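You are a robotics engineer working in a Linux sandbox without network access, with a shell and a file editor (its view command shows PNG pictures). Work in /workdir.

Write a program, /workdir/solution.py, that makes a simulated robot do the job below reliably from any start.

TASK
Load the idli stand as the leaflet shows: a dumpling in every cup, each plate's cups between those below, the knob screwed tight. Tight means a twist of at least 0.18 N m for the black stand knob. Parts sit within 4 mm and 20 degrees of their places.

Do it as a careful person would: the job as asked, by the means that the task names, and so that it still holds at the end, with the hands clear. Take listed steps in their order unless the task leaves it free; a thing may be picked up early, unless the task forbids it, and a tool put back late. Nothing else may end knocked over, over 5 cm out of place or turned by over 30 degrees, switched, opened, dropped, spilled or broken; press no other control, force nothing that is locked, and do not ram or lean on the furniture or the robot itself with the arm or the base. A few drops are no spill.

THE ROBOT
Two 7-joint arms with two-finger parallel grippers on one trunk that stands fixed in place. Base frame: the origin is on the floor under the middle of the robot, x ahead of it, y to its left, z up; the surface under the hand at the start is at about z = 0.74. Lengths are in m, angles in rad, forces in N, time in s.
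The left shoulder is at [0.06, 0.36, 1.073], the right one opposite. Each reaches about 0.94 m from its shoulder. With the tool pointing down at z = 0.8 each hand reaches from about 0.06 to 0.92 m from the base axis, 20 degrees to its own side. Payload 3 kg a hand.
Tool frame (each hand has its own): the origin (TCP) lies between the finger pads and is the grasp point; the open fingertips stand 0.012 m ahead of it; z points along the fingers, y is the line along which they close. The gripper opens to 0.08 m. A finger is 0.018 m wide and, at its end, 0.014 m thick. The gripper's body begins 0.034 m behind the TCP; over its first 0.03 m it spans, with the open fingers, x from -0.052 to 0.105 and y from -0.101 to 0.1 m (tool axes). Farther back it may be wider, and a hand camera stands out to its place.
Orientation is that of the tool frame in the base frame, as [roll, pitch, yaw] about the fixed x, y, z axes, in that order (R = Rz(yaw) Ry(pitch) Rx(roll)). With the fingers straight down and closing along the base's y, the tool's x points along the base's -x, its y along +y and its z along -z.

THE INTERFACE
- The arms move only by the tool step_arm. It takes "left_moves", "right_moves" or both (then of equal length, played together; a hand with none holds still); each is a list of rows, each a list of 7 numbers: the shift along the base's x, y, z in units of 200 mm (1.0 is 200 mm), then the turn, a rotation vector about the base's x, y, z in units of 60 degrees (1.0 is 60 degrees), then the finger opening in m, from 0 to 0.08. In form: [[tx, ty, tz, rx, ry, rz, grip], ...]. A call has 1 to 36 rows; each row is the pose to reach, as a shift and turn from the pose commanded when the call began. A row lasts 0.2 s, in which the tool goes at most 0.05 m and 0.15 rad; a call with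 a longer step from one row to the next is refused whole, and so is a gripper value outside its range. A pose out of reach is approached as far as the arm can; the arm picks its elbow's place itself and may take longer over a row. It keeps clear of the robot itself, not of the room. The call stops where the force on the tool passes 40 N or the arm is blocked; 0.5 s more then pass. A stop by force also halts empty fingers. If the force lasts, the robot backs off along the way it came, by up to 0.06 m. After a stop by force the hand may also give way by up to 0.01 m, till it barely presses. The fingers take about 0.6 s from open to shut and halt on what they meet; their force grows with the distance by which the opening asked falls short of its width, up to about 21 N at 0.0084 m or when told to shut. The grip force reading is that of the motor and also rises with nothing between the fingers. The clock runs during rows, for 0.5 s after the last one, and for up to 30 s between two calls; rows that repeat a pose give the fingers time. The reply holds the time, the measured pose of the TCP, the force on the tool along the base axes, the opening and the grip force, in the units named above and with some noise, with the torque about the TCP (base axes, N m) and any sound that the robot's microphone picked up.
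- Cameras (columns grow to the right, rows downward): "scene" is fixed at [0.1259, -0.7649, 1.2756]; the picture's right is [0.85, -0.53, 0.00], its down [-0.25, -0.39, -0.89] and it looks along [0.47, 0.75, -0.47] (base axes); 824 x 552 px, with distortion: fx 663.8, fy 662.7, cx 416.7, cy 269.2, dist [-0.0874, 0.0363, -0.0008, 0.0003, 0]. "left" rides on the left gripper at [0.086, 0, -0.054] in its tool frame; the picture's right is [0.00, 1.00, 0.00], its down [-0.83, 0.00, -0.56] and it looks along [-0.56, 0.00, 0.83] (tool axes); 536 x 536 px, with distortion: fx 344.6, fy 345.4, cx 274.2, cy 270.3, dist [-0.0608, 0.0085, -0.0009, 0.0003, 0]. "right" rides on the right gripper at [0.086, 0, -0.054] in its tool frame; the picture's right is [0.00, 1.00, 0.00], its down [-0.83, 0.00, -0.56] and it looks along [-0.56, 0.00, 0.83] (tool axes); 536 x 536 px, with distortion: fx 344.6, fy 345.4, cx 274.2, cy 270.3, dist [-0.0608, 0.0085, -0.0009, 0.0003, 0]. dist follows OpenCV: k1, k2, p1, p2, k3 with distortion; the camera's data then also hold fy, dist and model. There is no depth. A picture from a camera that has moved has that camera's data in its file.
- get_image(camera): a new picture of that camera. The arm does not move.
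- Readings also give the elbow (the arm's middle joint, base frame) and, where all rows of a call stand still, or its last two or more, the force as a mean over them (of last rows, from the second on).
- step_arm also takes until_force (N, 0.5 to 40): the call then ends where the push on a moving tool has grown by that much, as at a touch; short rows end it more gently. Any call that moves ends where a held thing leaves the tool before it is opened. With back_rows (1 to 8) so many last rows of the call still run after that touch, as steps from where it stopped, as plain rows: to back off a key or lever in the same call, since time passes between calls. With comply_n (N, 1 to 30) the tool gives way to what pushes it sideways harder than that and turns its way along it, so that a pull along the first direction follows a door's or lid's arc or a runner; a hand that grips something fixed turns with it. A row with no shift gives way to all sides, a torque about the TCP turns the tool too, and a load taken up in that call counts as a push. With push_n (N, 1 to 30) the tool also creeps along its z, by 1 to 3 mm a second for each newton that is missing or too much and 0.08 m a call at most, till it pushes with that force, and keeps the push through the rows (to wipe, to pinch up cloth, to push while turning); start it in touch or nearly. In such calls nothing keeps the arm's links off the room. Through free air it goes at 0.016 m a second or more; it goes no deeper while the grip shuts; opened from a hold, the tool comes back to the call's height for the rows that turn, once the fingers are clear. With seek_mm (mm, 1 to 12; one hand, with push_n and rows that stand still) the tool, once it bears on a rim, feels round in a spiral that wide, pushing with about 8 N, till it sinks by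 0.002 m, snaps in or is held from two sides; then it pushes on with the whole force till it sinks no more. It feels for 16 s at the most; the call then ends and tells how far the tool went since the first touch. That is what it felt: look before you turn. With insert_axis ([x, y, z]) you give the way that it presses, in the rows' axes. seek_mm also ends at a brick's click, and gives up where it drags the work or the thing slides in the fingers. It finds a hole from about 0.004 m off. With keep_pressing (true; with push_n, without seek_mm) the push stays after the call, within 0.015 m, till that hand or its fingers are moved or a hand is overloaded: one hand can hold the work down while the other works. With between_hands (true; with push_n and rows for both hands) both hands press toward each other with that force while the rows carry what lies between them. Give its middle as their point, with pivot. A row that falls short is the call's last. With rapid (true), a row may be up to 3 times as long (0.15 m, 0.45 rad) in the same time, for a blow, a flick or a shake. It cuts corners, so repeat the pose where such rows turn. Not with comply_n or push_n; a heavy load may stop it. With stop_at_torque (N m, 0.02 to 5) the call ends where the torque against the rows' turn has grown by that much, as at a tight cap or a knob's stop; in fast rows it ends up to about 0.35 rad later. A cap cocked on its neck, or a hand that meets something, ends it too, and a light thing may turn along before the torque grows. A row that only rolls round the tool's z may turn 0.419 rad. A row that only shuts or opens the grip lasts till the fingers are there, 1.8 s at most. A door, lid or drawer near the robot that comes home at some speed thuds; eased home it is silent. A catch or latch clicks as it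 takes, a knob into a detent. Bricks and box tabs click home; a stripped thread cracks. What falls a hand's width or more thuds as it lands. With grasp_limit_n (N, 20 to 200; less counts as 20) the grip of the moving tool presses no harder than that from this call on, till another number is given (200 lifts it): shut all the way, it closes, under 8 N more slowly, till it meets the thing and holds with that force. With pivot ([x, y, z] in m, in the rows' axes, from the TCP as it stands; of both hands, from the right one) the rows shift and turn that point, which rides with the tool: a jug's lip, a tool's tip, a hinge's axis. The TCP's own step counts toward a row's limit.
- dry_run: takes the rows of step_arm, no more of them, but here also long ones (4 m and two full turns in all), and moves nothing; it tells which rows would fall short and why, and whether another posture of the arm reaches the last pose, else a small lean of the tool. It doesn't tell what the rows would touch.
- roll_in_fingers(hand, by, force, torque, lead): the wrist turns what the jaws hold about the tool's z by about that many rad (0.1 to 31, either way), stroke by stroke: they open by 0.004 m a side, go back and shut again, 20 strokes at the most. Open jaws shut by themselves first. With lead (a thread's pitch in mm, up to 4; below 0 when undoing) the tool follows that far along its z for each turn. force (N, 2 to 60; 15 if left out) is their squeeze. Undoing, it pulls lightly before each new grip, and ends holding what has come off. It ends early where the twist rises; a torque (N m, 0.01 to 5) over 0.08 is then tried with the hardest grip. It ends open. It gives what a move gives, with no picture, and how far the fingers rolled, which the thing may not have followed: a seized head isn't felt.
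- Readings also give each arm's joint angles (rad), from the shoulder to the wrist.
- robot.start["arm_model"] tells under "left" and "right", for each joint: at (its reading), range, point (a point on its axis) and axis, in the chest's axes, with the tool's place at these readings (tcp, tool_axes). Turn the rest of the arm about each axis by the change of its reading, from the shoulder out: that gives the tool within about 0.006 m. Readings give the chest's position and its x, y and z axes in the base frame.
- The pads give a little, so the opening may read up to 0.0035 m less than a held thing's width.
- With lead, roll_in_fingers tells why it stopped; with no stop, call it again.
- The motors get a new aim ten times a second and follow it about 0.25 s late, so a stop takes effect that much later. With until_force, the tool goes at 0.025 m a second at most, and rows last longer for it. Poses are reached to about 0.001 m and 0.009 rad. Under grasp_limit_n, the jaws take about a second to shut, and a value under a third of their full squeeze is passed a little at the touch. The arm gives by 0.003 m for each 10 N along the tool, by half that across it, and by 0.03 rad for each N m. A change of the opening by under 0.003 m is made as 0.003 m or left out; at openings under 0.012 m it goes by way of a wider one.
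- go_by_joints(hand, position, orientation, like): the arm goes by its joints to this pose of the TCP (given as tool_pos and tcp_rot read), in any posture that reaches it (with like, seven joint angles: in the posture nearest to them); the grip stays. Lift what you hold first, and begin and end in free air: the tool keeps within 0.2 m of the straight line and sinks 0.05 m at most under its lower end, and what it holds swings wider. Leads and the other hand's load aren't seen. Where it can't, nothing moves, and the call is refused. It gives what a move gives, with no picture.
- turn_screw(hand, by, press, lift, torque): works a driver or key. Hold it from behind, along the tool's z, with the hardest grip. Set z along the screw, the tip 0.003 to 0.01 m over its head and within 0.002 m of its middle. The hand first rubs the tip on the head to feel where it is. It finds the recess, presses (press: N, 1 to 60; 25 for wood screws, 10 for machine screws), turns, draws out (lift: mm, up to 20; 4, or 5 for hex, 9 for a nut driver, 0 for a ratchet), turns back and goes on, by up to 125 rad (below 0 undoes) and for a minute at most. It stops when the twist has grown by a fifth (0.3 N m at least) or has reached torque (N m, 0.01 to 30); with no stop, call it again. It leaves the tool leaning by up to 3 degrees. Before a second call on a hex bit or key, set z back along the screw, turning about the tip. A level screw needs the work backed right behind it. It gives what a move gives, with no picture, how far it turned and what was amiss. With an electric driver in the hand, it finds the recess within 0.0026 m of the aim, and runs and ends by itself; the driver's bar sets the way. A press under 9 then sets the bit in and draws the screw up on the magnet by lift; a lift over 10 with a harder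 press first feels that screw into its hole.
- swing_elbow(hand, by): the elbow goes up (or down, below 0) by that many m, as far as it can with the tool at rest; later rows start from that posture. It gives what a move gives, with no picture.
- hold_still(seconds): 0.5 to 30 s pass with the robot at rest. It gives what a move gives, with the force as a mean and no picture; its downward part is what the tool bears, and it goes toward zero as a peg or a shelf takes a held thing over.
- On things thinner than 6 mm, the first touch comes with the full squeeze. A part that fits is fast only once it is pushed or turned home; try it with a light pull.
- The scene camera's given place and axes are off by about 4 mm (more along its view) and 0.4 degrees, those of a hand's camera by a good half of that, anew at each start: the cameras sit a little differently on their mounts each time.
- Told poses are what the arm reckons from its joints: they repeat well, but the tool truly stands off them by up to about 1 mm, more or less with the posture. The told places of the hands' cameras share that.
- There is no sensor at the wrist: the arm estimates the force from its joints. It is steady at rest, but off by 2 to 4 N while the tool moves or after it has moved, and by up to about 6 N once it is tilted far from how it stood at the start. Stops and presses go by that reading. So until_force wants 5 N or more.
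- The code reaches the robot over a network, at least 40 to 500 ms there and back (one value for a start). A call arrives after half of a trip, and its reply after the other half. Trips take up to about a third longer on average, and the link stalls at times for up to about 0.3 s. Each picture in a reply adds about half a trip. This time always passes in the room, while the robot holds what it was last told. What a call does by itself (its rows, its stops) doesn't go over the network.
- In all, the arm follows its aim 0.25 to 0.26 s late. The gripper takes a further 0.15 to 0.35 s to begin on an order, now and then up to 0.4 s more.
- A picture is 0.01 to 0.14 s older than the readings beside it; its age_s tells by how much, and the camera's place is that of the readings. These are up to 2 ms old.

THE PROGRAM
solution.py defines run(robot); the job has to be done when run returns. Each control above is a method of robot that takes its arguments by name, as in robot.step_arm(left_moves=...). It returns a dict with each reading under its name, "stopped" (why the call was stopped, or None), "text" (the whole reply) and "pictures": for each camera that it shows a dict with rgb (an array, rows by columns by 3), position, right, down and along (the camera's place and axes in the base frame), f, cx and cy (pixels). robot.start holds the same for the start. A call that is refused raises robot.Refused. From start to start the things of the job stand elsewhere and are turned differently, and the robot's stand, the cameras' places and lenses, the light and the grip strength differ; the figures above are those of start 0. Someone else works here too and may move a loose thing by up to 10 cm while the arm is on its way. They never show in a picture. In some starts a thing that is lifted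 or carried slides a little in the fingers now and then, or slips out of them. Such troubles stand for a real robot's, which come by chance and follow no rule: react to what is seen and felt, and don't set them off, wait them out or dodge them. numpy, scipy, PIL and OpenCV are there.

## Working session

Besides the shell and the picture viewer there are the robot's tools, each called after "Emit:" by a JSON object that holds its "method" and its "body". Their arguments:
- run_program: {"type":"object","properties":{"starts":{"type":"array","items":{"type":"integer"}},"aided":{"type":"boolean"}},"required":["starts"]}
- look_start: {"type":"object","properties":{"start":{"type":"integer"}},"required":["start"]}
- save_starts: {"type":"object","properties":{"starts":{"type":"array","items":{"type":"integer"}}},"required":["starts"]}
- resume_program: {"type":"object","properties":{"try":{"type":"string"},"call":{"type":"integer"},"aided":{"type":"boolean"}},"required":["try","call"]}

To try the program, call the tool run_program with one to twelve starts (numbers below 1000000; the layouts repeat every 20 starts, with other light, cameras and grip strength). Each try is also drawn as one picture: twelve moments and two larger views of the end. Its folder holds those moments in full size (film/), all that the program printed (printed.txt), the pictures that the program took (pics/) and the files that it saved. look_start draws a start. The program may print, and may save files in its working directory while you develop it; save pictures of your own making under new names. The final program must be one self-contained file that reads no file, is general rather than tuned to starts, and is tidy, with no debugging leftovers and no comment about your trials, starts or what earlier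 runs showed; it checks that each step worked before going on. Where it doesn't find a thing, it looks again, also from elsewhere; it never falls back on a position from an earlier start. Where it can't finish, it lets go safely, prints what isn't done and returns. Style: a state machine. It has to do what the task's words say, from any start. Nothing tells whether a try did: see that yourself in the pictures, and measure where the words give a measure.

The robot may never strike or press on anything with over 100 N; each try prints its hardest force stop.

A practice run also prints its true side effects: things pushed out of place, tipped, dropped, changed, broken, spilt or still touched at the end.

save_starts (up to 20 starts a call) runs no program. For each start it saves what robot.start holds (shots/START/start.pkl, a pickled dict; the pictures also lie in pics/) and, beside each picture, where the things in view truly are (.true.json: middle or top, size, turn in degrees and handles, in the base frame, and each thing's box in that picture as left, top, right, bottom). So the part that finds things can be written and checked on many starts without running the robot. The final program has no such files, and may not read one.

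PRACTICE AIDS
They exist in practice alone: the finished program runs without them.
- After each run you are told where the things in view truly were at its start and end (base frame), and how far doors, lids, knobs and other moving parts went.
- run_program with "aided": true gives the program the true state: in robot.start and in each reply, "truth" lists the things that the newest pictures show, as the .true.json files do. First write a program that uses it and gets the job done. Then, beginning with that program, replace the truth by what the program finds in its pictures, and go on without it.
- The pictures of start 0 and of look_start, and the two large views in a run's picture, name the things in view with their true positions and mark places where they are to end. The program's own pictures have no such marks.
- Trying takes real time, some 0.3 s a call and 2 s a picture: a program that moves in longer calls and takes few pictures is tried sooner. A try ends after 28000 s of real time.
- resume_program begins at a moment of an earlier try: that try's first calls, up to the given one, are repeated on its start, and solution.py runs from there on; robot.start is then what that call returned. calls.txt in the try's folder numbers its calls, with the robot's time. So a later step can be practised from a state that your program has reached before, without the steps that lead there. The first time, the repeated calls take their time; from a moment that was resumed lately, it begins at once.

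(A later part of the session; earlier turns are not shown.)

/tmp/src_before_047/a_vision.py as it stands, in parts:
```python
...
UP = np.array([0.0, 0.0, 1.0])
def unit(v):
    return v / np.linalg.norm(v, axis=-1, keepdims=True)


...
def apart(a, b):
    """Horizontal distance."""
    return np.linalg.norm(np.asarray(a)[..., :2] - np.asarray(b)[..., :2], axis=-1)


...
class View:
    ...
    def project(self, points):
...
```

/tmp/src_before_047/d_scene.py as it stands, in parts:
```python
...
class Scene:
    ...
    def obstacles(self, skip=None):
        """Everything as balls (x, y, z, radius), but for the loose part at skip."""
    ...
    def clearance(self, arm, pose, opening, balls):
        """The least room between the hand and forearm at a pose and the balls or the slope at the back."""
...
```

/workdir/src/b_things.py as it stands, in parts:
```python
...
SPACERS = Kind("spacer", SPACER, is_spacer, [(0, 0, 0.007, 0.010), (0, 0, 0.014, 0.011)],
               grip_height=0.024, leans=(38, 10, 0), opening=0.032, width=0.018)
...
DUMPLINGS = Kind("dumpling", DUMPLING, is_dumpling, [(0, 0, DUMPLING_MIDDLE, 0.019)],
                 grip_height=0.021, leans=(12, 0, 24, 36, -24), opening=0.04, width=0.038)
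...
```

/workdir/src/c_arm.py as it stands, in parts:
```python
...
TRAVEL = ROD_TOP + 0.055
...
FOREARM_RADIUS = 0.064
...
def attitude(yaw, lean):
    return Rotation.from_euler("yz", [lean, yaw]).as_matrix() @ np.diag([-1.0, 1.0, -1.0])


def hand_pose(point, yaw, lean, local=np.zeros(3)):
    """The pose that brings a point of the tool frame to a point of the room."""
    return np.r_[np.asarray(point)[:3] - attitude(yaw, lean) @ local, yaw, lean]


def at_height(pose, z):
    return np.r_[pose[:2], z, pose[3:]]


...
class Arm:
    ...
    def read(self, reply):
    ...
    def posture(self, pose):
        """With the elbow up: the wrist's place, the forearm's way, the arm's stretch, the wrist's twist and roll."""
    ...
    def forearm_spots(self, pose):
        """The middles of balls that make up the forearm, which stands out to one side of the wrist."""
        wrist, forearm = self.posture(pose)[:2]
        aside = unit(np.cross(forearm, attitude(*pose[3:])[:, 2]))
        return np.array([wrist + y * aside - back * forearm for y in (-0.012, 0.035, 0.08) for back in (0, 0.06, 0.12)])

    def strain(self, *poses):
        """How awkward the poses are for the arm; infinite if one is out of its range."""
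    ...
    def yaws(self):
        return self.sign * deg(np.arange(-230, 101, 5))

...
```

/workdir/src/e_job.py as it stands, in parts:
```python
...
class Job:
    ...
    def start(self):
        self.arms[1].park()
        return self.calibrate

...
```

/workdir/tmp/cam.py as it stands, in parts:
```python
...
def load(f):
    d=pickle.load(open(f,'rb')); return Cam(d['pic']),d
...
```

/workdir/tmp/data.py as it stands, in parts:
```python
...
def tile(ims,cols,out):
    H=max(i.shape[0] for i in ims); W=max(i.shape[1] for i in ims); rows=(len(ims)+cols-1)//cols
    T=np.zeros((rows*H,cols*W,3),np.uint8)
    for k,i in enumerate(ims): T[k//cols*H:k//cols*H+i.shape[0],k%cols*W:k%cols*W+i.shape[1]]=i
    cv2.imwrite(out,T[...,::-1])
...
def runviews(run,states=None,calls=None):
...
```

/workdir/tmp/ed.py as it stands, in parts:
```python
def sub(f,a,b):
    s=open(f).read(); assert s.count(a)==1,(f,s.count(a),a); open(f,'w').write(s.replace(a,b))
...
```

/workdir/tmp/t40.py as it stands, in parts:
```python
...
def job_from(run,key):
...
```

```bash
cd /workdir && awk '$1>=150 && $1<=215' runs/053_start47/log.txt | cut -c1-260; ls runs/053_start47; sed -n 165,172p runs/053_start47/calls.txt | cut -c1-300
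```

```text
 150 wedge [-0.2 -0.7 0 1.7 0 -0.5 0.7 -0.5]
 150 grip dumpling 0.0361 0.0374 0.9 0.9 [-0.355 0.315 0.141]
 151 plan 0.9015
 153 held 0.6294 0.0361 0.3 [-0.674 0.201]
 153 cup 1 0 [85 12] [-0.762 2.56 0]
 156 centre [0.602 0 0.128] [-0.384 0.669]
 157 centred [0.117 -0.51]
 162 inspect dumpling dz -1.451 yaw -3.061 at [492 66.4] [0.709] [0.766 0.749 0.885] off [1.36 0.665 0.778] collar 0.303 knob 0.2084 1110
 162 q right [0.538 0.223 0.236 2.05 -0.12 1 -0.297]
 166 approach spacer left [0.623 0.147 0.739 0] [-100 38] -100 [0.947 -2.56 0 0]
 168   ! grip step_arm stopped in row 3 (left hand): the arm was blocked (forearm on something outside); the commanded pose is now the measured one [] [([0.8, -1.1, -2.2], 0.0324, 0.1, 0.7894)]
 169   ! grip step_arm stopped in row 3 (left hand): the arm was blocked (forearm on something outside); the commanded pose is now the measured one [] [([0.0, -0.9, -2.2], 0.0324, 0.1, 0.79)]
 169 TROUBLE grip: the fingers met something on the way down to the spacer
 187 survey {'plate': 3, 'spacer': 3, 'dumpling': 9, 'knob': 1, 'toppled spacer': 0} [0.494 0.0613 0.739] 0.7076
 189 inspect None dz -1.114 yaw -2.822 at [496 64.1] [0.737] [0.788 0.78 0.895] off [1.76 0.727 0.816] collar 0.02689 knob 0.2236 1110
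 189 q right [0.518 0.223 0.257 2.05 -0.077 1.02 -0.054]
 192 approach spacer right [0.368 -0.177 0.743 0] [-40 38] -40 [3.4 -0.993 0 0]
 196 grip spacer 0.017 0 39.8 [370 -178 767]
 196 down spacer 0.017 0 39.8 1.4 [-0.606 -0.175 -0.0585]
 199 load spacer [0.153 0.545 -0.945] [0 0 0] [0.764]
 199 rod True [-2.38 2.18] [1.67 1.59] [0.503] [0.779]
 203   ! thread step_arm stopped in row 2 (right hand): changed by as much as was asked;  [] [([2.2, -0.4, -1.7], 0.0166, 40.1, 0.9351)]
 204   ! thread step_arm stopped in row 2 (right hand): changed by as much as was asked;  [] [([1.8, -0.4, -0.4], 0.0166, 40.0, 0.935)]
 204 poke [0.115 0.448 0.838] [1.8, -0.4, -0.4]
 208   ! thread step_arm stopped in row 3 (right hand): changed by as much as was asked;  [] [([0.3, 0.8, 0.9], 0.0166, 40.2, 0.9349)]
 209   ! thread step_arm stopped in row 2 (right hand): changed by as much as was asked;  [] [([1.4, 0.3, 1.1], 0.0166, 39.5, 0.9349)]
 209 poke [0.633 -0.071 0.744] [1.4, 0.3, 1.1]
 213   ! thread step_arm stopped in row 3 (right hand): changed by as much as was asked;  [] [([2.9, -0.3, 0.0], 0.0166, 40.0, 0.9348)]
 214   ! thread step_arm stopped in row 2 (right hand): changed by as much as was asked;  [] [([2.5, -1.5, 0.7], 0.0166, 40.0, 0.9348)]
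 214 poke [0.145 -0.29 0.645] [2.5, -1.5, 0.7]
calls.txt
dev.pkl
film
film.png
log.txt
pics
printed.txt
solution.py
165 273.3 s step_arm
166 273.3 s get_image
167 276.1 s step_arm
168 277.3 s step_arm
169 278.4 s step_arm
170 280.4 s step_arm
171 284.7 s step_arm
172 284.8 s get_image
```

View /workdir/runs/053_start47/film.png

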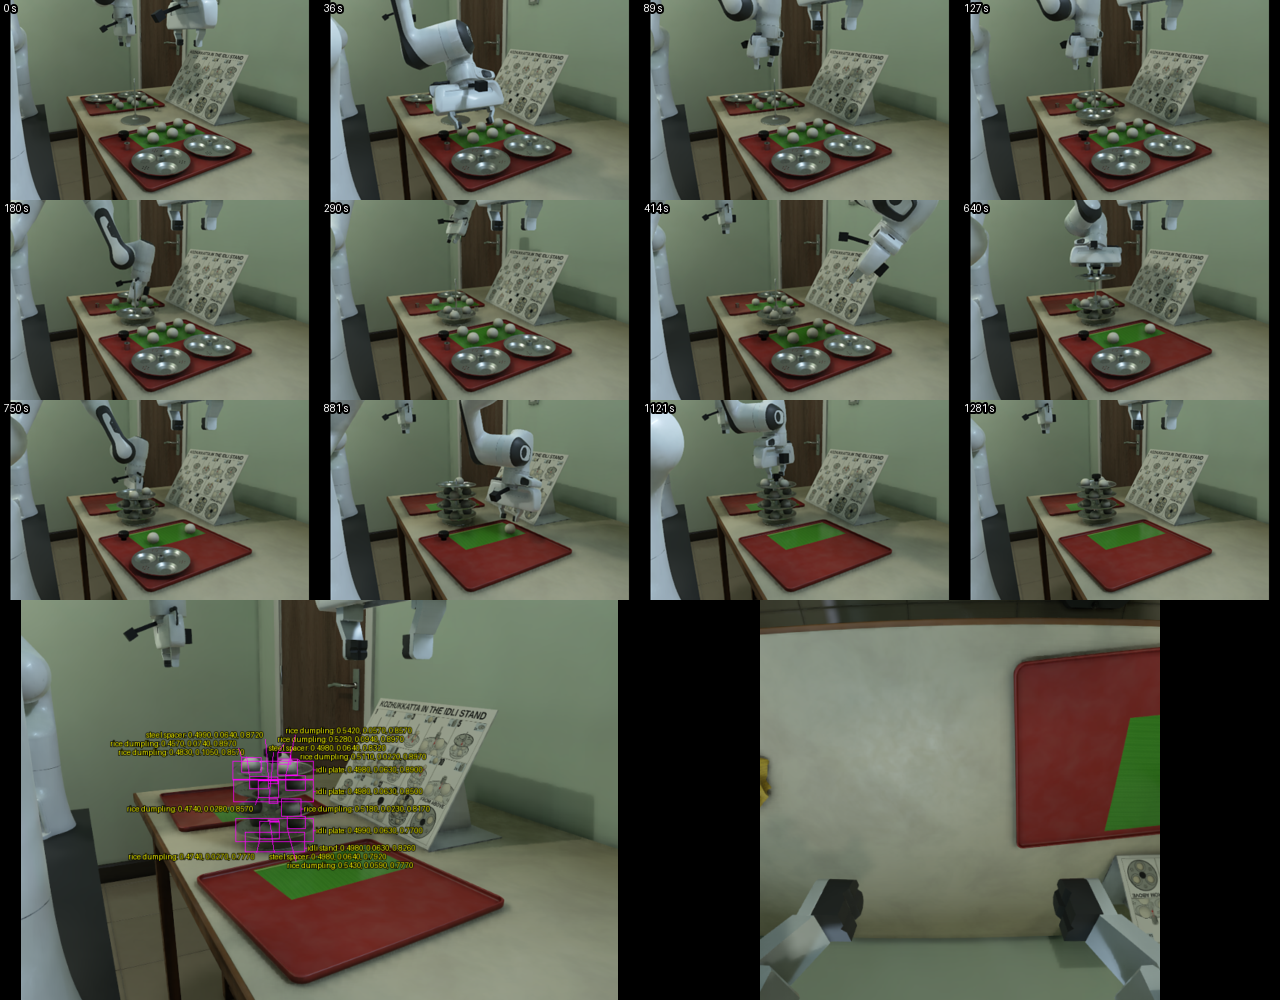

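```bash
cd /workdir && cat tmp/t47.py | head -60; grep -n "approach spacer\|TROUBLE\|survey" runs/053_start27/log.txt runs/053_start47/log.txt | cut -c1-220; grep -l "forearm on" runs/*/log.txt
```

```text
"""Plans whole jobs offline from each run's first map."""
from t40 import *
import glob,sys,time
seen=set(); C=[]
for run in sorted(glob.glob('/workdir/runs/0[234]*'),reverse=True):
    n=int(run.split('start')[1])%20
    if n in seen: continue
    try: S=pickle.load(open(run+'/dev.pkl','rb'))['snaps']
    except Exception: continue
    keys=[k for k,v in S.items() if k[1]=='approach' and v['scene']['plates']==0 and len(v['scene']['loose']['dumpling'])==12 and 'due_yaw' in v['scene']]
    if not keys: continue
    seen.add(n); j=job_from(run.split('/')[-1],keys[0]); s=j.scene; out=[]; t=time.time(); sw=0
    while j.wanted():
        k=j.wanted()
        try: l=j.choose(k)
        except Trouble as e: out.append('FAIL '+str(e)); break
        c=s.clearance(l.arm,l.grasp,k.opening,s.obstacles(skip=l.source)); sw+=l.arm is not j.arm; j.arm=l.arm; s.forget(k,l.source)
        o=f'{k.name[0]}{apart(l.source,s.stand)*1e3:.0f}/{np.degrees(l.grasp[4]):.0f}/{c*1e3:.0f}'
        if k is PLATES: s.top_yaw=s.next_yaw(); s.plates+=1; s.filled=[False]*3
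        elif k is DUMPLINGS:
            Job.log=lambda s,*a:C.append(a[1]); i,p=j.cup_plan(np.flatnonzero(np.logical_not(s.filled)),l.grasp[4]); cost=C[-1]; s.filled[i]=True; o+=f'>{np.degrees(p[4]):.0f}'+(f'!{cost:.1f}' if cost>1.5 else '')
        else: s.caps+=1
        out.append(o)
    print(n,sw,' '.join(out),f'{time.time()-t:.0f}s',flush=True)
runs/053_start27/log.txt:3:  45 survey {'plate': 4, 'spacer': 3, 'dumpling': 12, 'knob': 1, 'toppled spacer': 0} [0.492 0.0687 0.74] 0.7075
runs/053_start27/log.txt:47: 167 approach spacer right [0.37 -0.177 0.744 0] [-80 38] -65 [2.17 -1.71 0.366 0]
runs/053_start27/log.txt:96: 285 approach spacer left [0.395 0.306 0.745 0] [-85 38] -85 [-2.61 0.517 -0.366 0]
runs/053_start27/log.txt:144: 401 TROUBLE approach: no spacer is seen where it can be gripped
runs/053_start27/log.txt:145: 418 survey {'plate': 1, 'spacer': 1, 'dumpling': 4, 'knob': 1, 'toppled spacer': 0} [0.485 0.0709 0.74] 0.7075
runs/053_start27/log.txt:148: 422 approach spacer left [0.622 0.146 0.74 0] [-15 10] -15 [0.504 -0.535 0 0]
runs/053_start47/log.txt:3:  45 survey {'plate': 4, 'spacer': 3, 'dumpling': 12, 'knob': 1, 'toppled spacer': 0} [0.498 0.0717 0.739] 0.7076
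runs/053_start47/log.txt:47: 166 approach spacer left [0.623 0.147 0.739 0] [-100 38] -100 [0.947 -2.56 0 0]
runs/053_start47/log.txt:50: 169 TROUBLE grip: the fingers met something on the way down to the spacer
runs/053_start47/log.txt:51: 187 survey {'plate': 3, 'spacer': 3, 'dumpling': 9, 'knob': 1, 'toppled spacer': 0} [0.494 0.0613 0.739] 0.7076
runs/053_start47/log.txt:54: 192 approach spacer right [0.368 -0.177 0.743 0] [-40 38] -40 [3.4 -0.993 0 0]
runs/053_start47/log.txt:124: 343 approach spacer left [0.403 0.31 0.743 0] [-85 38] -85 None
runs/053_start47/log.txt:126: 347 approach spacer left [0.393 0.307 0.743 0] [-85 38] -85 [0.152 0.149 0 0]
runs/053_start47/log.txt:181: 474 approach spacer left [0.622 0.148 0.739 0] [-10 10] -10 [2.45 -2.65 0 0]
runs/046_start17/log.txt
runs/053_start47/log.txt
```

```bash
cd /workdir && cat tmp/t40.py | head -40; cat > tmp/t60.py <<'EOF'
from t40 import *
import glob
S=pickle.load(open('/workdir/runs/053_start47/dev.pkl','rb'))['snaps']
k=[k for k in S if k[1]=='grip' and 160<k[0]<170][0]
j=job_from('053_start47',k); s=j.scene; l=S[k]['load']; arm=j.arms[0]
print(s.stand,l['grasp'])
balls=s.obstacles(skip=l['source'])
for z in (0.7894,l['grasp'][2]):
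    pose=at_height(l['grasp'],z)
    sp=arm.forearm_spots(pose)
    d=np.linalg.norm(balls[:,None,:3]-sp,axis=2)-FOREARM_RADIUS-balls[:,3:]
    i,jx=np.unravel_index(d.argmin(),d.shape)
    print(z,d.min(),balls[i],jx,sp[jx]); print(arm.posture(pose))
    print(sp.round(3))
EOF
cd tmp && python t60.py; grep -n "forearm on" /workdir/runs/046_start17/log.txt | cut -c1-250; grep -B4 "forearm on" /workdir/runs/046_start17/log.txt | grep approach
```

```text
from data import *
from e_job import *
import types
def job_from(run,key):
    D=pickle.load(open(f'/workdir/runs/{run}/dev.pkl','rb')); d=D['snaps'][key]
    st=pickle.load(open('/workdir/shots/0/start.pkl','rb'))
    robot=types.SimpleNamespace(start=st,Refused=RuntimeError)
    j=Job(robot); K={k.name:k for k in KINDS}; A={a.side:a for a in j.arms}
    for a,x in zip(j.arms,d['arms']): a.__dict__.update(x); a.pos,a.axes=a.aim
    j.scene.__dict__.update(d['scene']); j.scene.loose={k:d['scene']['loose'].get(k.name,[]) for k in KINDS}
    j.arm=A[d['arm']]; j.placed=K.get(d['placed']); j.uncalibrated=[]
    if d['load']:
        l=d['load']; j.load=Load(K[l['kind']],A[l['arm']],l['source'],l['grasp'],l['end_yaw']); j.load.__dict__.update({k:v for k,v in l.items() if k not in('kind','arm')})
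    Job.log=lambda s,*a:print(*a)
    return j
def show(arm,p): 
    w,f,s,t,r=arm.posture(p); b=np.arccos(f@attitude(*p[3:])[:,2]); print(arm.side,np.round(p[:3],3),np.degrees(p[3:]).round(1),'stretch %.3f twist %.2f bend %.2f roll %.2f'%(s,t,b,r),'strain',round(arm.strain(p),2))
if __name__=='__main__':
    j=job_from('028_start6',(598,'fill_cup')); show(j.arm,j.arm.pose); c,i,p=j.cup_plan(j.arm); show(j.arm,at_height(p,j.arm.table+TRAVEL))
    j2=job_from('028_start6',(599,'recover')); show(j2.arm,j2.arm.pose)
    print()
    j=job_from('028_start6',(708,'sight')); show(j.arm,j.arm.pose); show(j.arm,j.rod_route(j.load.end_yaw,j.load.grasp[4])[0])
    D=pickle.load(open(f'/workdir/runs/028_start6/dev.pkl','rb')); print([k for k in D['snaps'] if k[0]>705])
    j2=job_from('028_start6',(709,'finish')); show(j2.arm,j2.arm.pose)
    print()
    j=job_from('028_start4',(634,'inspect')); show(j.arm,j.arm.pose); scene,arm=j.scene,j.arm
    yaws = [yaw for yaw in arm.yaws() if abs(wrap(yaw - scene.top_yaw, CUP_TURN)) > deg(48)]
    point = np.r_[scene.stand[:2], scene.seat(max(scene.plates - 1, 0)) + PLATE_FACE]
    show(arm,arm.peer(point, 0.29, deg(8), yaws))
    j2=job_from('028_start4',(635,'recover')); show(j2.arm,j2.arm.pose)
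[0.49222086 0.06635203 0.73858181 0.         0.         0.        ] [ 0.62405597  0.14474113  0.76258181 -1.74532925  0.66322512]
0.7894 0.027631168279149274 [0.49222086 0.06635203 0.91058181 0.003     ] 0 [0.54455751 0.07646852 0.98877126]
(array([0.55456871, 0.08098602, 0.99360531]), array([ 0.5197718 , -0.29323246, -0.80240389]), np.float64(0.5733815618698485), np.float64(0.5469365947166166), np.float64(-0.7132783813760128))
[[0.545 0.076 0.989]
 [0.513 0.094 1.037]
 [0.482 0.112 1.085]
 [0.584 0.094 1.008]
 [0.553 0.112 1.056]
 [0.521 0.129 1.104]
 [0.621 0.111 1.026]
 [0.59  0.129 1.074]
 [0.559 0.146 1.122]]
0.7625818136687085 0.009106995268042681 [0.49222086 0.06635203 0.91058181 0.003     ] 0 [0.54628183 0.07749778 0.96297893]
(array([0.55645303, 0.08180254, 0.96767101]), array([ 0.49699596, -0.2785017 , -0.82184659]), np.float64(0.5787700003037248), np.float64(0.5720781896557781), np.float64(-0.6881367864368504))
[[0.546 0.077 0.963]
 [0.516 0.094 1.012]
 [0.487 0.111 1.062]
 [0.586 0.094 0.981]
 [0.556 0.111 1.031]
 [0.526 0.128 1.08 ]
 [0.624 0.111 0.999]
 [0.594 0.127 1.048]
 [0.565 0.144 1.098]]
43: 185   ! grip step_arm stopped in row 2 (right hand): the arm was blocked (forearm on something outside); the commanded pose is now the measured one [] [([-0.6, 1.3, -0.3], 0.0316, 0.2, 0.7711)]
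 182 approach spacer right [0.65 -0.118 0.739 0] [90 38] 100 [-0.802 -0.229 0.265 0]
```

```bash
cd /workdir && cp solution.py /tmp/dev_053.py && cat > solution.py <<'EOF'
import numpy as np, cv2
def run(robot):
    s=robot.start
    print({k:v for k,v in s.items() if k.startswith('left') or 'chest' in k})
    p=robot.get_image(camera='scene')['pictures']['scene']
    cv2.imwrite('sc.png',p['rgb'][...,::-1])
    p=robot.get_image(camera='right')['pictures']['right']
    cv2.imwrite('rt.png',p['rgb'][...,::-1])
EOF
python - <<'EOF'
import pickle,numpy as np
st=pickle.load(open('/workdir/shots/7/start.pkl','rb'))
for k,v in st['arm_model']['left'].items(): print(k,np.round(v,3).tolist())
EOF
```

```text
at [0.093, -0.004, 0.043, 2.061, 0.0, 1.085, 0.134]
range [[-2.862, 2.862], [-1.728, 1.728], [-2.862, 2.862], [0.105, 3.037], [-2.862, 2.862], [-0.576, 3.124], [-3.648, 2.077]]
point [[0.06, 0.36, 0.0], [0.06, 0.36, 0.0], [0.059, 0.36, 0.316], [0.14, 0.349, 0.316], [0.515, 0.298, 0.21], [0.515, 0.298, 0.21], [0.602, 0.286, 0.103]]
axis [[0.0, 0.0, -1.0], [0.093, 0.996, 0.0], [0.004, -0.0, -1.0], [0.135, 0.991, 0.0], [-0.876, 0.119, 0.467], [0.135, 0.991, 0.0], [0.0, -0.0, 1.0]]Traceback (most recent call last):
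  File "<stdin>", line 3, in <module>
    return _wrapfunc(a, 'round', decimals=decimals, out=out)
    return _wrapit(obj, method, *args, **kwds)
    result = getattr(arr, method)(*args, **kwds)
numpy._core._exceptions._UFuncOutputCastingError: Cannot cast ufunc 'multiply' output from dtype('float64') to dtype('bool') with casting rule 'same_kind'
```

Emit:
{"method": "resume_program", "body": {"try": "053_start47", "call": 169}}

```text
start 47: the program ran to its end; ended at 279 s after 2 calls; force stops 0; side effects: steamer foot is still touched; picture: runs/054_start47/film.png
truly, at the start (base frame, m): idli stand middle [0.492, 0.068, 0.826], turned -100.0 degrees; idli plate middle [0.434, 0.435, 0.756], turned -92.0 degrees; rice dumpling middle [0.482, 0.306, 0.761], turned -92.0 degrees; rice dumpling middle [0.557, 0.304, 0.761], turned -42.0 degrees; rice dumpling middle [0.632, 0.302, 0.761], turned 8.0 degrees; steel spacer middle [0.392, 0.307, 0.754], turned -92.0 degrees; idli plate middle [0.423, -0.302, 0.756], turned -69.0 degrees; rice dumpling middle [0.461, -0.17, 0.761], turned -64.0 degrees; rice dumpling middle [0.536, -0.162, 0.761], turned -14.0 degrees; rice dumpling middle [0.61, -0.155, 0.761], turned 36.0 degrees; steel spacer middle [0.371, -0.178, 0.754], turned -84.0 degrees; idli plate middle [0.608, 0.43, 0.756], turned -62.0 degrees; rice dumpling middle [0.48, 0.236, 0.761], turned -52.0 degrees; rice dumpling middle [0.555, 0.234, 0.761], turned -2.0 degrees; rice dumpling middle [0.63, 0.232, 0.761], turned 48.0 degrees; steel spacer middle [0.623, 0.145, 0.75], turned -19.0 degrees
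truly, at the end (base frame, m): idli stand middle [0.495, 0.064, 0.826], turned -100.0 degrees; idli plate middle [0.495, 0.064, 0.77], turned -91.0 degrees; rice dumpling middle [0.482, 0.306, 0.761], turned -92.0 degrees; rice dumpling middle [0.557, 0.304, 0.761], turned -42.0 degrees; rice dumpling middle [0.632, 0.302, 0.761], turned 8.0 degrees; steel spacer middle [0.392, 0.307, 0.754], turned -92.0 degrees; idli plate middle [0.423, -0.302, 0.756], turned -69.0 degrees; rice dumpling middle [0.461, -0.17, 0.761], turned -64.0 degrees; rice dumpling middle [0.536, -0.162, 0.761], turned -14.0 degrees; rice dumpling middle [0.61, -0.155, 0.761], turned 36.0 degrees; steel spacer middle [0.371, -0.178, 0.754], turned -84.0 degrees; idli plate middle [0.608, 0.43, 0.756], turned -62.0 degrees; rice dumpling middle [0.54, 0.062, 0.777], turned -51.0 degrees; rice dumpling middle [0.472, 0.026, 0.777], turned -125.0 degrees; rice dumpling middle [0.63, 0.232, 0.761], turned 48.0 degrees; steel spacer middle [0.623, 0.145, 0.75], turned -19.0 degrees
{'left_tool_pos': [0.6306, 0.1398, 0.79], 'left_tcp_rot': [3.115, -0.651, 1.415], 'left_contact_force': [0.0, -0.9, -2.2], 'left_moment': [0.17, -0.05, -0.12], 'left_finger_gap': 0.0324, 'left_gripper_force': 0.1, 'left_joint angles': [0.342, 0.756, 0.199, 1.738, -0.874, 1.098, -0.641], 'left_elbow': [0.3139, 0.252, 1.2469], "left joints allow a turn about the tool's z of": [3.142, -3.665], 'chest position': [-0.0001, -0.0, 1.0731], 'chest axes': [[1.0, 0.0, 0.0001], [0.0, 1.0, 0.0], [-0.0001, 0.0, 1.0]]}
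```

```bash
cd /workdir && cp /tmp/dev_053.py solution.py && python - <<'EOF'
import pickle,numpy as np,cv2
from scipy.spatial.transform import Rotation as R
st=pickle.load(open('/workdir/shots/7/start.pkl','rb'))
m=st['arm_model']['left']
q=np.array([0.342, 0.756, 0.199, 1.738, -0.874, 1.098, -0.641])
P=np.array(m['point']);A=np.array(m['axis']);tcp=np.array(m['tcp'])
for i in range(7):
    r=R.from_rotvec(A[i]*(q[i]-m['at'][i]))
    c=P[i].copy()
    P[i+1:]=r.apply(P[i+1:]-c)+c if i<6 else P[i+1:]; A[i+1:]=r.apply(A[i+1:]) if i<6 else A[i+1:]; tcp=r.apply(tcp-c)+c
print((P+[0,0,1.073]).round(3),A.round(3),tcp+[0,0,1.073])
a=cv2.imread('runs/054_start47/sc.png'); cv2.imwrite('tmp/o.png',cv2.resize(a[0:400,200:700],None,fx=2.2,fy=2.2,interpolation=cv2.INTER_CUBIC))
EOF
```

```text
[[0.06  0.36  1.073]
 [0.06  0.36  1.073]
 [0.264 0.287 1.303]
 [0.314 0.252 1.247]
 [0.563 0.081 0.996]
 [0.563 0.081 0.996]
 [0.619 0.08  0.869]] [[ 0.     0.    -1.   ]
 [ 0.335  0.942  0.   ]
 [-0.646  0.23  -0.728]
 [ 0.464  0.875 -0.136]
 [-0.49   0.381  0.784]
 [ 0.864  0.333  0.377]
 [-0.118 -0.594  0.796]] [0.6306833  0.13985121 0.78986632]
```

View /workdir/tmp/o.png

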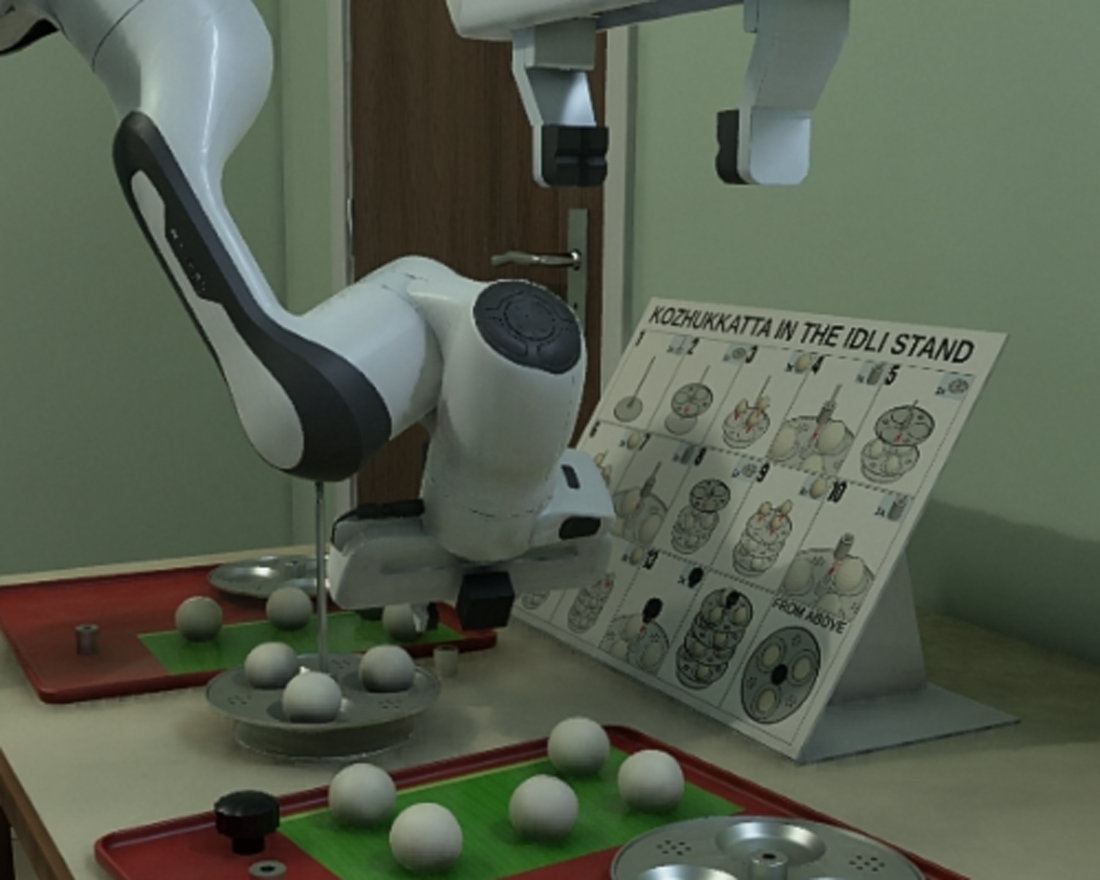

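```bash
cd /workdir && python - <<'EOF'
import sys; sys.path.insert(0,'tmp')
from ed import *
print(open('tmp/ed.py').read())
EOF
cat > tmp/t61.py <<'EOF'
from t40 import *
S=pickle.load(open('/workdir/runs/053_start27/dev.pkl','rb'))['snaps']
for k in [k for k in S if k[1]=='approach' and k[0] in range(399,423)]:
    j=job_from('053_start27',k); s=j.scene
    print(k,s.stand[:3],s.plates,s.caps,s.loose[SPACERS],[p[:2].round(3) for p in s.loose[DUMPLINGS]],s.back)
    for src in s.loose[SPACERS]:
        balls=s.obstacles(skip=src)
        for arm in j.arms:
            for lean in SPACERS.leans:
                o=[]
                for yaw in arm.yaws():
                    g=hand_pose(src[:3]+SPACERS.grip_height*UP,yaw,lean)
                    if np.isfinite(arm.strain(g,at_height(g,arm.table+TRAVEL))): o.append((round(s.clearance(arm,g,SPACERS.opening,balls)*1e3,1),int(round(np.degrees(yaw)))))
                print(arm.side,round(np.degrees(lean)),sorted(o,reverse=True)[:5])
EOF
cd tmp && python t61.py
```

```text
def sub(f,a,b):
    s=open(f).read(); assert s.count(a)==1,(f,s.count(a),a); open(f,'w').write(s.replace(a,b))
def between(f,a,b,new):
    s=open(f).read(); i=s.index(a); j=s.index(b,i); open(f,'w').write(s[:i]+new+s[j:])
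A,B,C,D,E,DEV=['/workdir/src/'+n+'.py' for n in('a_vision','b_things','c_arm','d_scene','e_job','dev')]

(401, 'approach') [0.48740463 0.06855794 0.74057874] 3 2 [] [array([ 0.611, -0.157]), array([0.635, 0.302]), array([0.707, 0.623]), array([ 0.46, -0.17])] 0.7075382750307125
(420, 'approach') [0.48632601 0.068781   0.74021266] 3 2 [array([0.62249284, 0.14620846, 0.74021266, 0.        , 0.        ,
       0.        ])] [array([ 0.61 , -0.155]), array([ 0.46 , -0.172]), array([0.632, 0.303]), array([0.707, 0.623])] 0.7075382750307125
left 38 [(np.float64(-0.0), 95), (np.float64(-0.4), 90), (np.float64(-3.2), 85), (np.float64(-4.5), 30), (np.float64(-4.5), -30)]
left 10 [(np.float64(9.1), -15), (np.float64(8.7), -150), (np.float64(8.2), -155), (np.float64(8.0), -145), (np.float64(6.6), -160)]
left 0 [(np.float64(8.9), -145), (np.float64(8.7), -150), (np.float64(8.5), -140), (np.float64(8.1), -135), (np.float64(7.7), -130)]
right 38 [(np.float64(-6.0), 140), (np.float64(-6.0), 135), (np.float64(-6.0), 130), (np.float64(-6.0), -90), (np.float64(-10.1), -70)]
right 10 [(np.float64(9.1), -15), (np.float64(2.9), -10), (np.float64(0.4), -20), (np.float64(-5.2), -5), (np.float64(-5.3), -25)]
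right 0 [(np.float64(8.9), 215), (np.float64(8.6), 210), (np.float64(8.5), 220), (np.float64(8.1), 225), (np.float64(7.7), 230)]
```

```bash
cd /workdir && python - <<'EOF'
import sys; sys.path.insert(0,'tmp')
from ed import *
sub(C,'''which stands out to one side of the wrist."""
        wrist, forearm = self.posture(pose)[:2]
        aside = unit(np.cross(forearm, attitude(*pose[3:])[:, 2]))''','''which bulges out on the inner side of the wrist."""
        wrist, forearm = self.posture(pose)[:2]
        aside = self.sign * unit(np.cross(attitude(*pose[3:])[:, 2], forearm))''')
EOF
cd tmp && python t60.py | grep -v "^ *\[" ; cat data.py | head -40; cat > t62.py <<'EOF'
from t40 import *
import glob
for run in sorted(glob.glob('/workdir/runs/05[03]_*')):
    D=pickle.load(open(run+'/dev.pkl','rb'))
    ph={}
    for i,v in enumerate(D['views']):
        sc=v['scene']['scene']
        if sc['stand'] is None: continue
        for k,L in sc['loose'].items():
            for p in L:
                if p[2]<sc['stand'][2]+0.002 and apart(p,sc['stand'])>0.25: ph.setdefault((k,*np.round(p[:2]/0.03)*0.03),(i-1,D['views'][i-1]['call'],p[:3].round(3)))
    print(run.split('/')[-1],[(k[0],*x) for k,x in ph.items()])
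EOF
python t62.py
```

```text
0.7894 -0.01371490901549666 [0.49222086 0.06635203 0.91058181 0.003     ] 6 [0.48782738 0.05086932 0.96137831]
(array([0.55456871, 0.08098602, 0.99360531]), array([ 0.5197718 , -0.29323246, -0.80240389]), np.float64(0.5733815618698485), np.float64(0.5469365947166166), np.float64(-0.7132783813760128))
0.7625818136687085 -0.03777015415907997 [0.49222086 0.06635203 0.91058181 0.003     ] 6 [0.48864499 0.0531041  0.93639052]
(array([0.55645303, 0.08180254, 0.96767101]), array([ 0.49699596, -0.2785017 , -0.82184659]), np.float64(0.5787700003037248), np.float64(0.5720781896557781), np.float64(-0.6881367864368504))
import sys,pickle,json,glob,numpy as np,cv2
sys.path.insert(0,'/workdir/src')
from scipy.spatial.transform import Rotation
def run11(s):
    return pickle.load(open(f'/workdir/runs/011_start{s}/data.pkl','rb'))
def shots(s):
    st=pickle.load(open(f'/workdir/shots/{s}/start.pkl','rb')); T={}
    for f in glob.glob(f'/workdir/shots/{s}/**/*.true.json',recursive=True):
        J=json.load(open(f)); J=J if isinstance(J,list) else J.get('things',J)
        for t in J: T[(t['name'],tuple(t['centre']))]=t
    return [dict(tag='start',side=h,pic=st['pictures'][h],pos=np.array(st[h+'_tool_pos']),rot=Rotation.from_euler('xyz',st[h+'_tcp_rot']).as_matrix(),truth=list(T.values())) for h in('left','right')]
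def old(f,side=None):
    d=pickle.load(open(f'/workdir/runs/{f}.pkl','rb')); L=d['last']
    side=side or min(('left','right'),key=lambda h:np.linalg.norm(np.array(L[h+'_tool_pos'])-d['pic']['position']))
    return dict(tag=f,side=side,pic=d['pic'],pos=np.array(L[side+'_tool_pos']),rot=Rotation.from_euler('xyz',L[side+'_tcp_rot']).as_matrix(),gap=L[side+'_finger_gap'],truth=d.get('truth'))
def tile(ims,cols,out):
    H=max(i.shape[0] for i in ims); W=max(i.shape[1] for i in ims); rows=(len(ims)+cols-1)//cols
    T=np.zeros((rows*H,cols*W,3),np.uint8)
    for k,i in enumerate(ims): T[k//cols*H:k//cols*H+i.shape[0],k%cols*W:k%cols*W+i.shape[1]]=i
    cv2.imwrite(out,T[...,::-1])
def views11(s,tags=None):
    from a_vision import View
    M=pickle.load(open('/workdir/tmp/mounts.pkl','rb')); out=[]
    for d in run11(s):
        if tags and d['tag'] not in tags: continue
        v=View(d['pic'],d['pos'],d['rot'],0.08,M[s,d['side']][0]); v.d=d; v.table=M[s,d['side']][1]; out.append(v)
    return out
def truth11(s):
    T={}
    for d in run11(s)[5:]:
        for t in d['truth']: T[t['name'],tuple(t['centre'])]=t
    return list(T.values())
def runviews(run,states=None,calls=None):
    from a_vision import View
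    run=glob.glob(f'/workdir/runs/{run}')[0] if '_' in str(run) else glob.glob(f'/workdir/runs/{int(run):03d}_*')[0]
    D=pickle.load(open(run+'/dev.pkl','rb')); fs=sorted(f for f in glob.glob(run+'/pics/*_left.png')+glob.glob(run+'/pics/*_right.png') if not f.split('/')[-1].startswith('000'))
    fs.sort(key=lambda f:int(f.split('/')[-1].split('_')[0])); fs=fs[len(fs)-len(D['views']):] if not glob.glob(run+'/tr.pkl') else _pair(fs,D['views'])
    for d,f in zip(D['views'],fs):
        if (states and d['state'] not in states) or (calls and d['call'] not in calls): continue
        pic=dict(d['pic'],rgb=cv2.imread(f)[...,::-1].copy())
050_start103 [('plate', 14, 34, array([ 0.417, -0.33 ,  0.742]))]
050_start27 [('plate', 14, 34, array([ 0.596, -0.286,  0.742])), ('plate', 80, 495, array([ 0.421, -0.305,  0.741])), ('plate', 97, 648, array([ 0.626, -0.594,  0.714]))]
050_start28 [('plate', 14, 34, array([ 0.594, -0.338,  0.742])), ('plate', 14, 34, array([ 0.418, -0.338,  0.742])), ('dumpling', 14, 34, array([0.853, 0.032, 0.74 ])), ('plate', 18, 43, array([0.417, 0.379, 0.742]))]
050_start29 [('plate', 14, 34, array([ 0.645, -0.288,  0.741])), ('plate', 14, 34, array([ 0.469, -0.288,  0.741]))]
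050_start30 [('plate', 14, 34, array([ 0.644, -0.338,  0.74 ])), ('plate', 15, 36, array([ 0.47 , -0.338,  0.741])), ('plate', 16, 39, array([0.652, 0.381, 0.742]))]
050_start31 [('plate', 14, 34, array([ 0.595, -0.287,  0.742])), ('plate', 14, 34, array([ 0.419, -0.287,  0.741])), ('dumpling', 14, 34, array([0.743, 0.112, 0.74 ])), ('dumpling', 18, 43, array([0.751, 0.25 , 0.74 ]))]
050_start32 [('plate', 15, 36, array([ 0.542, -0.355,  0.741])), ('spacer', 15, 36, array([ 0.714, -0.139,  0.74 ])), ('plate', 16, 39, array([0.549, 0.364, 0.741])), ('plate', 16, 39, array([0.373, 0.362, 0.741])), ('plate', 44, 191, array([ 0.366, -0.342,  0.741]))]
050_start33 [('plate', 14, 34, array([ 0.427, -0.293,  0.742])), ('plate', 31, 120, array([0.414, 0.433, 0.742]))]
050_start34 [('plate', 14, 34, array([ 0.374, -0.28 ,  0.741])), ('plate', 14, 34, array([ 0.55 , -0.283,  0.741])), ('dumpling', 14, 34, array([0.773, 0.195, 0.74 ])), ('plate', 15, 36, array([ 0.375, -0.28 ,  0.741])), ('plate', 16, 39, array([0.356, 0.434, 0.741])), ('plate', 17, 41, array([0.53 , 0.432, 0.741])), ('knob', 18, 43, array([ 0.725, -0.015,  0.739]))]
050_start35 [('plate', 14, 34, array([ 0.647, -0.276,  0.741])), ('plate', 14, 34, array([ 0.472, -0.285,  0.74 ])), ('plate', 16, 39, array([0.648, 0.41 , 0.74 ])), ('plate', 16, 39, array([0.472, 0.41 , 0.741])), ('spacer', 39, 160, array([ 0.426, -0.157,  0.739])), ('plate', 43, 169, array([ 0.472, -0.285,  0.74 ]))]
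050_start36 [('knob', 14, 34, array([ 0.799, -0.034,  0.741])), ('plate', 35, 147, array([ 0.601, -0.332,  0.743])), ('plate', 59, 308, array([0.393, 0.38 , 0.741])), ('dumpling', 59, 308, array([ 0.276, -0.227,  0.741])), ('dumpling', 64, 321, array([ 0.635, -0.208,  0.74 ]))]
050_start38 [('plate', 14, 34, array([ 0.643, -0.288,  0.741])), ('plate', 15, 36, array([ 0.469, -0.288,  0.741]))]
053_start103 [('plate', 14, 34, array([ 0.592, -0.343,  0.741])), ('plate', 14, 34, array([ 0.417, -0.33 ,  0.742])), ('plate', 16, 39, array([0.577, 0.37 , 0.742]))]
053_start27 [('knob', 15, 36, array([0.83 , 0.029, 0.741])), ('plate', 68, 375, array([ 0.421, -0.306,  0.742])), ('dumpling', 72, 401, array([0.707, 0.623, 0.741]))]
053_start40 [('plate', 14, 34, array([ 0.644, -0.288,  0.741])), ('plate', 15, 36, array([ 0.47 , -0.288,  0.741])), ('plate', 15, 36, array([ 0.646, -0.287,  0.74 ]))]
053_start41 [('plate', 14, 34, array([ 0.644, -0.237,  0.742])), ('plate', 14, 34, array([ 0.468, -0.242,  0.742])), ('plate', 15, 36, array([ 0.646, -0.237,  0.742])), ('dumpling', 17, 41, array([0.8  , 0.283, 0.74 ]))]
053_start42 [('plate', 14, 34, array([ 0.419, -0.294,  0.741])), ('dumpling', 14, 34, array([0.744, 0.19 , 0.74 ])), ('plate', 15, 36, array([ 0.596, -0.291,  0.742])), ('plate', 17, 41, array([0.595, 0.428, 0.742])), ('plate', 17, 41, array([0.419, 0.425, 0.741])), ('dumpling', 18, 43, array([0.751, 0.263, 0.74 ]))]
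053_start43 [('plate', 14, 34, array([ 0.595, -0.343,  0.742])), ('plate', 14, 34, array([ 0.419, -0.331,  0.741]))]
053_start44 [('plate', 14, 34, array([ 0.366, -0.18 ,  0.741])), ('plate', 14, 34, array([ 0.542, -0.175,  0.741])), ('knob', 14, 34, array([0.749, 0.146, 0.74 ])), ('plate', 16, 40, array([0.543, 0.526, 0.741]))]
053_start45 [('plate', 14, 34, array([ 0.38 , -0.292,  0.741])), ('plate', 15, 36, array([ 0.558, -0.289,  0.741])), ('plate', 16, 39, array([0.369, 0.426, 0.742])), ('plate', 17, 41, array([0.543, 0.426, 0.742]))]
053_start46 [('plate', 14, 34, array([ 0.651, -0.39 ,  0.741])), ('plate', 15, 36, array([ 0.477, -0.385,  0.742])), ('plate', 18, 43, array([0.448, 0.329, 0.742]))]
053_start47 [('plate', 16, 39, array([0.609, 0.432, 0.74 ])), ('dumpling', 40, 176, array([ 0.613, -0.16 ,  0.739])), ('plate', 42, 181, array([ 0.602, -0.288,  0.738])), ('plate', 42, 181, array([ 0.426, -0.301,  0.739])), ('plate', 43, 183, array([ 0.6  , -0.284,  0.739]))]
053_start48 [('plate', 14, 34, array([ 0.596, -0.338,  0.74 ])), ('plate', 14, 34, array([ 0.42 , -0.339,  0.74 ])), ('plate', 16, 39, array([0.595, 0.375, 0.742]))]
053_start49 [('plate', 14, 34, array([ 0.645, -0.288,  0.739])), ('plate', 14, 34, array([ 0.469, -0.288,  0.741])), ('plate', 15, 36, array([ 0.646, -0.287,  0.741])), ('plate', 17, 41, array([0.46 , 0.43 , 0.741])), ('spacer', 57, 281, array([ 0.431, -0.162,  0.739])), ('dumpling', 87, 451, array([0.36 , 0.696, 0.739]))]
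```

```bash
cd /workdir/tmp && cat > t63.py <<'EOF'
from t40 import *
ims=[]
for run,call,p in (('053_start27',401,(0.707,0.623,0.758)),('053_start49',451,(0.36,0.696,0.756)),('050_start27',648,(0.626,-0.594,0.726)),('050_start36',308,(0.276,-0.227,0.758))):
    for v in runviews(run,calls=[call]):
        im=np.ascontiguousarray(v.picture['rgb']); u=v.project(np.array(p)); cv2.circle(im,tuple(int(x) for x in u),22,(255,0,255),1); ims.append(im)
tile(ims,2,'o.png')
EOF
python t63.py; sed -i "s#'/workdir/runs/0\[234\]\*'#'/workdir/runs/0[2345]*'#" t47.py; timeout 560 python t47.py
```

```text
9 5 p368/38/24 d168/12/14>12 d156/12/14>12 d170/12/18>12!1.6 s145/38/35 p356/38/16 d177/12/16>12 d182/12/15>12 d201/12/15>12 s293/38/17 p388/38/66 d238/12/17>12 d225/12/16>12 d236/12/30>12 s274/38/15 p374/38/87 d242/12/24>12 d248/12/41>12 d253/12/59>12 k227/0/89 14s
8 5 p357/38/17 d160/12/15>12 d148/12/15>12!2.3 d171/12/14>12!2.7 s212/38/32 p359/38/15 d172/12/15>12 d211/12/14>12 d210/12/14>12 s321/38/22 p405/38/76 d229/12/31>12 d237/12/43>12 d231/12/30>12 s321/38/15 p405/38/16 d236/12/42>12 d267/12/47>12 d267/12/82>12 k282/0/148 13s
7 5 p371/38/27 d170/12/14>12 d179/12/14>12 d166/12/16>12 s275/38/9 p373/38/22 d174/12/16>12 d190/12/17>12 d214/12/14>12 s261/38/16 p380/38/16 d241/12/17>12 d247/12/17>12 d237/12/16>12 s152/0/13 p380/38/43 d242/12/32>12 d255/12/43>12 d271/12/35>12 k207/0/66 14s
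6 2 p320/38/15 d118/12/15>12 d135/12/15>12 d144/12/16>12!2.2 s243/38/14 p338/38/41 d188/12/17>12 d199/12/17>12 d206/12/24>12 s288/38/10 p406/38/31 d209/12/14>12 d215/12/15>12 d215/12/16>12 s329/38/33 p430/38/18 d277/12/16>12 d283/12/47>12 d291/12/101>12 k200/0/31 13s
5 5 p374/38/19 d152/12/16>12 d153/12/14>12 d161/12/14>12!1.9 s118/38/10 p355/38/15 d179/12/18>12 d180/12/14>12 d191/12/14>12 s263/38/8 p366/38/28 d223/12/15>12 d229/12/35>12 d242/12/26>12 s284/38/18 p385/38/16 d241/12/16>12 d249/12/55>12 d254/12/43>12 k214/0/80 11s
4 5 p346/38/12 d131/12/14>12 d161/12/14>12 d161/12/18>12 s139/0/9 p366/38/43 d168/12/16>12 d180/12/14>12 d189/12/15>12 s279/38/17 p368/38/17 d215/12/16>12 d225/12/18>12 d228/12/27>12 s266/38/15 p382/38/28 d239/12/16>12 d244/12/59>12 d251/12/29>12 k222/0/83 13s
3 3 p355/38/24 d154/12/15>12 d170/12/16>12 d174/12/15>12!2.2 s99/38/6 p364/38/25 d163/12/17>12 d165/12/15>12 d194/0/12>12 s261/38/9 p370/38/41 d233/12/16>12 d233/12/41>12 d225/12/16>12 s280/38/22 p377/38/19 d234/12/44>12 d238/12/45>12 d255/12/20>12 k211/0/72 12s
2 6 p348/38/24 d128/12/15>12 d151/12/16>12 d168/12/17>12!1.9 s105/38/13 p355/38/40 d169/12/16>12 d189/12/16>12 d203/12/19>12 s251/38/9 p390/38/13 d215/12/16>12 d218/12/29>12 d237/12/27>12 s281/38/18 p390/38/18 d257/12/17>12 d258/12/17>12 d278/12/29>12 k185/0/17 14s
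1 5 p345/38/16 d145/12/15>12 d159/12/15>12 d167/12/14>12!2.0 s128/38/12 p360/38/26 d172/12/21>12 d189/12/17>12 d191/12/14>0!4.2 s265/38/18 p370/38/14 d215/12/17>12 d225/12/35>12 d229/12/34>24 s296/38/13 p393/38/21 d243/12/16>12 d252/12/33>12 d256/12/28>12 k249/0/65 12s
0 4 p374/38/30 d170/12/15>12 d152/12/15>12 d161/12/15>12!1.8 s134/38/14 p356/38/17 d179/12/15>12 d215/12/14>12 d213/12/14>12 s243/38/18 p365/38/15 d222/12/15>12 d228/12/16>12 d258/12/27>12 s260/38/17 p382/38/14 d239/12/17>12 d245/12/17>12 d273/12/31>12 k173/0/15 13s
18 8 p335/38/14 d129/12/17>12 d139/12/14>12 d161/12/15>12!1.8 s204/38/24 p344/38/40 d169/12/14>12 d193/12/15>12 d205/12/16>12 s242/38/14 p385/38/16 d199/12/16>12 d205/12/19>12 d220/12/28>12 s294/38/15 p399/38/21 d252/12/17>12 d261/12/67>12 d266/12/34>12 k197/0/15 13s
16 5 p371/38/37 d148/12/19>12 d170/12/15>12 d154/12/14>12!2.3 s179/38/12 p354/38/30 d192/12/16>12 d180/12/15>12 d194/12/14>12 s242/38/12 p358/38/14 d218/12/16>12 d221/12/15>12 d249/12/24>12 s281/38/23 p385/38/19 d240/12/16>12 d246/12/52>12 d254/12/56>12 k200/0/59 14s
15 7 p347/38/14 d143/12/14>12 d148/12/14>12 d174/12/16>12!2.3 s125/10/15 p353/38/20 d156/12/16>12 d169/12/15>12 d178/12/15>12 s249/38/17 p358/38/16 d226/12/16>12 d212/12/16>12 d215/12/23>12 s272/38/14 p373/38/36 d236/12/35>12 d243/12/32>12 d233/12/30>12 k221/0/81 14s
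14 5 p354/38/21 d150/12/15>12 d152/12/15>12 d188/12/14>12!2.0 s183/38/14 p355/38/25 d172/12/14>12 d175/12/14>12 d196/12/14>12 s285/38/17 p375/38/29 d218/12/16>12 d221/12/15>12 d247/12/23>12 s246/38/15 p387/38/17 d245/12/17>12 d252/12/58>12 d260/12/49>12 k196/0/59 14s
13 3 p369/38/21 d168/12/15>12 d168/12/15>12 d170/12/14>12 s128/38/11 p375/38/29 d185/0/14>12 d206/12/15>12 d209/12/14>12 s264/38/18 p371/38/37 d237/12/17>12 d237/12/48>12 d259/12/42>24 s263/38/14 p378/38/14 d240/12/15>12 d242/12/16>12 d267/12/27>12 k191/0/50 13s
12 3 p353/38/15 d138/12/15>12 d152/12/15>12 d183/0/15>12!2.9 s164/38/13 p358/38/27 d174/12/17>12 d176/12/14>12 d207/12/15>12 s268/38/9 p381/38/21 d220/12/16>12 d220/12/28>12 d243/12/24>12 s251/38/58 p382/38/16 d244/12/15>12 d245/12/16>12 d269/12/26>12 k216/0/78 14s
11 5 p366/38/30 d166/12/15>12 d154/12/14>12 d161/12/14>12!1.9 s138/38/15 p359/38/27 d198/12/15>12 d179/12/18>12 d219/0/14>12 s252/38/20 p379/38/16 d235/12/16>12 d225/12/15>12 d229/12/16>12 s247/38/14 p365/38/16 d256/12/27>12 d245/12/17>12 d275/12/24>12 k195/0/56 13s
10 7 p368/38/17 d166/12/14>12 d176/12/14>12 d160/12/17>12 s234/38/14 p380/38/19 d188/12/16>12 d173/12/14>12 d181/12/17>12 s273/38/14 p363/38/15 d231/12/15>12 d239/12/28>12 d245/12/32>12 s276/38/22 p378/38/83 d236/12/17>12 d242/12/47>12 d250/12/28>12 k241/0/102 13s
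19 8 p335/38/18 d133/12/15>12 d151/12/14>12 d182/12/20>12!2.0 s182/38/13 p350/38/14 d203/12/16>12 d193/12/14>12 d206/12/14>12 s221/38/15 p394/38/15 d216/12/15>12 d252/12/24>12 d243/12/16>12 s276/38/16 p407/38/18 d263/12/16>12 d273/12/16>12 d301/12/45>12 k167/0/16 14s
17 5 p373/38/32 d171/12/14>12 d151/12/15>12 d151/12/16>12 s100/38/3 p359/38/28 d196/12/14>12 d184/12/16>12 d222/12/14>12 s257/38/32 p362/38/23 d222/12/16>12 d226/12/17>12 d254/12/40>24 s245/38/15 p386/38/14 d241/12/16>12 d250/12/16>12 d280/12/27>12 k192/0/50 14s
```

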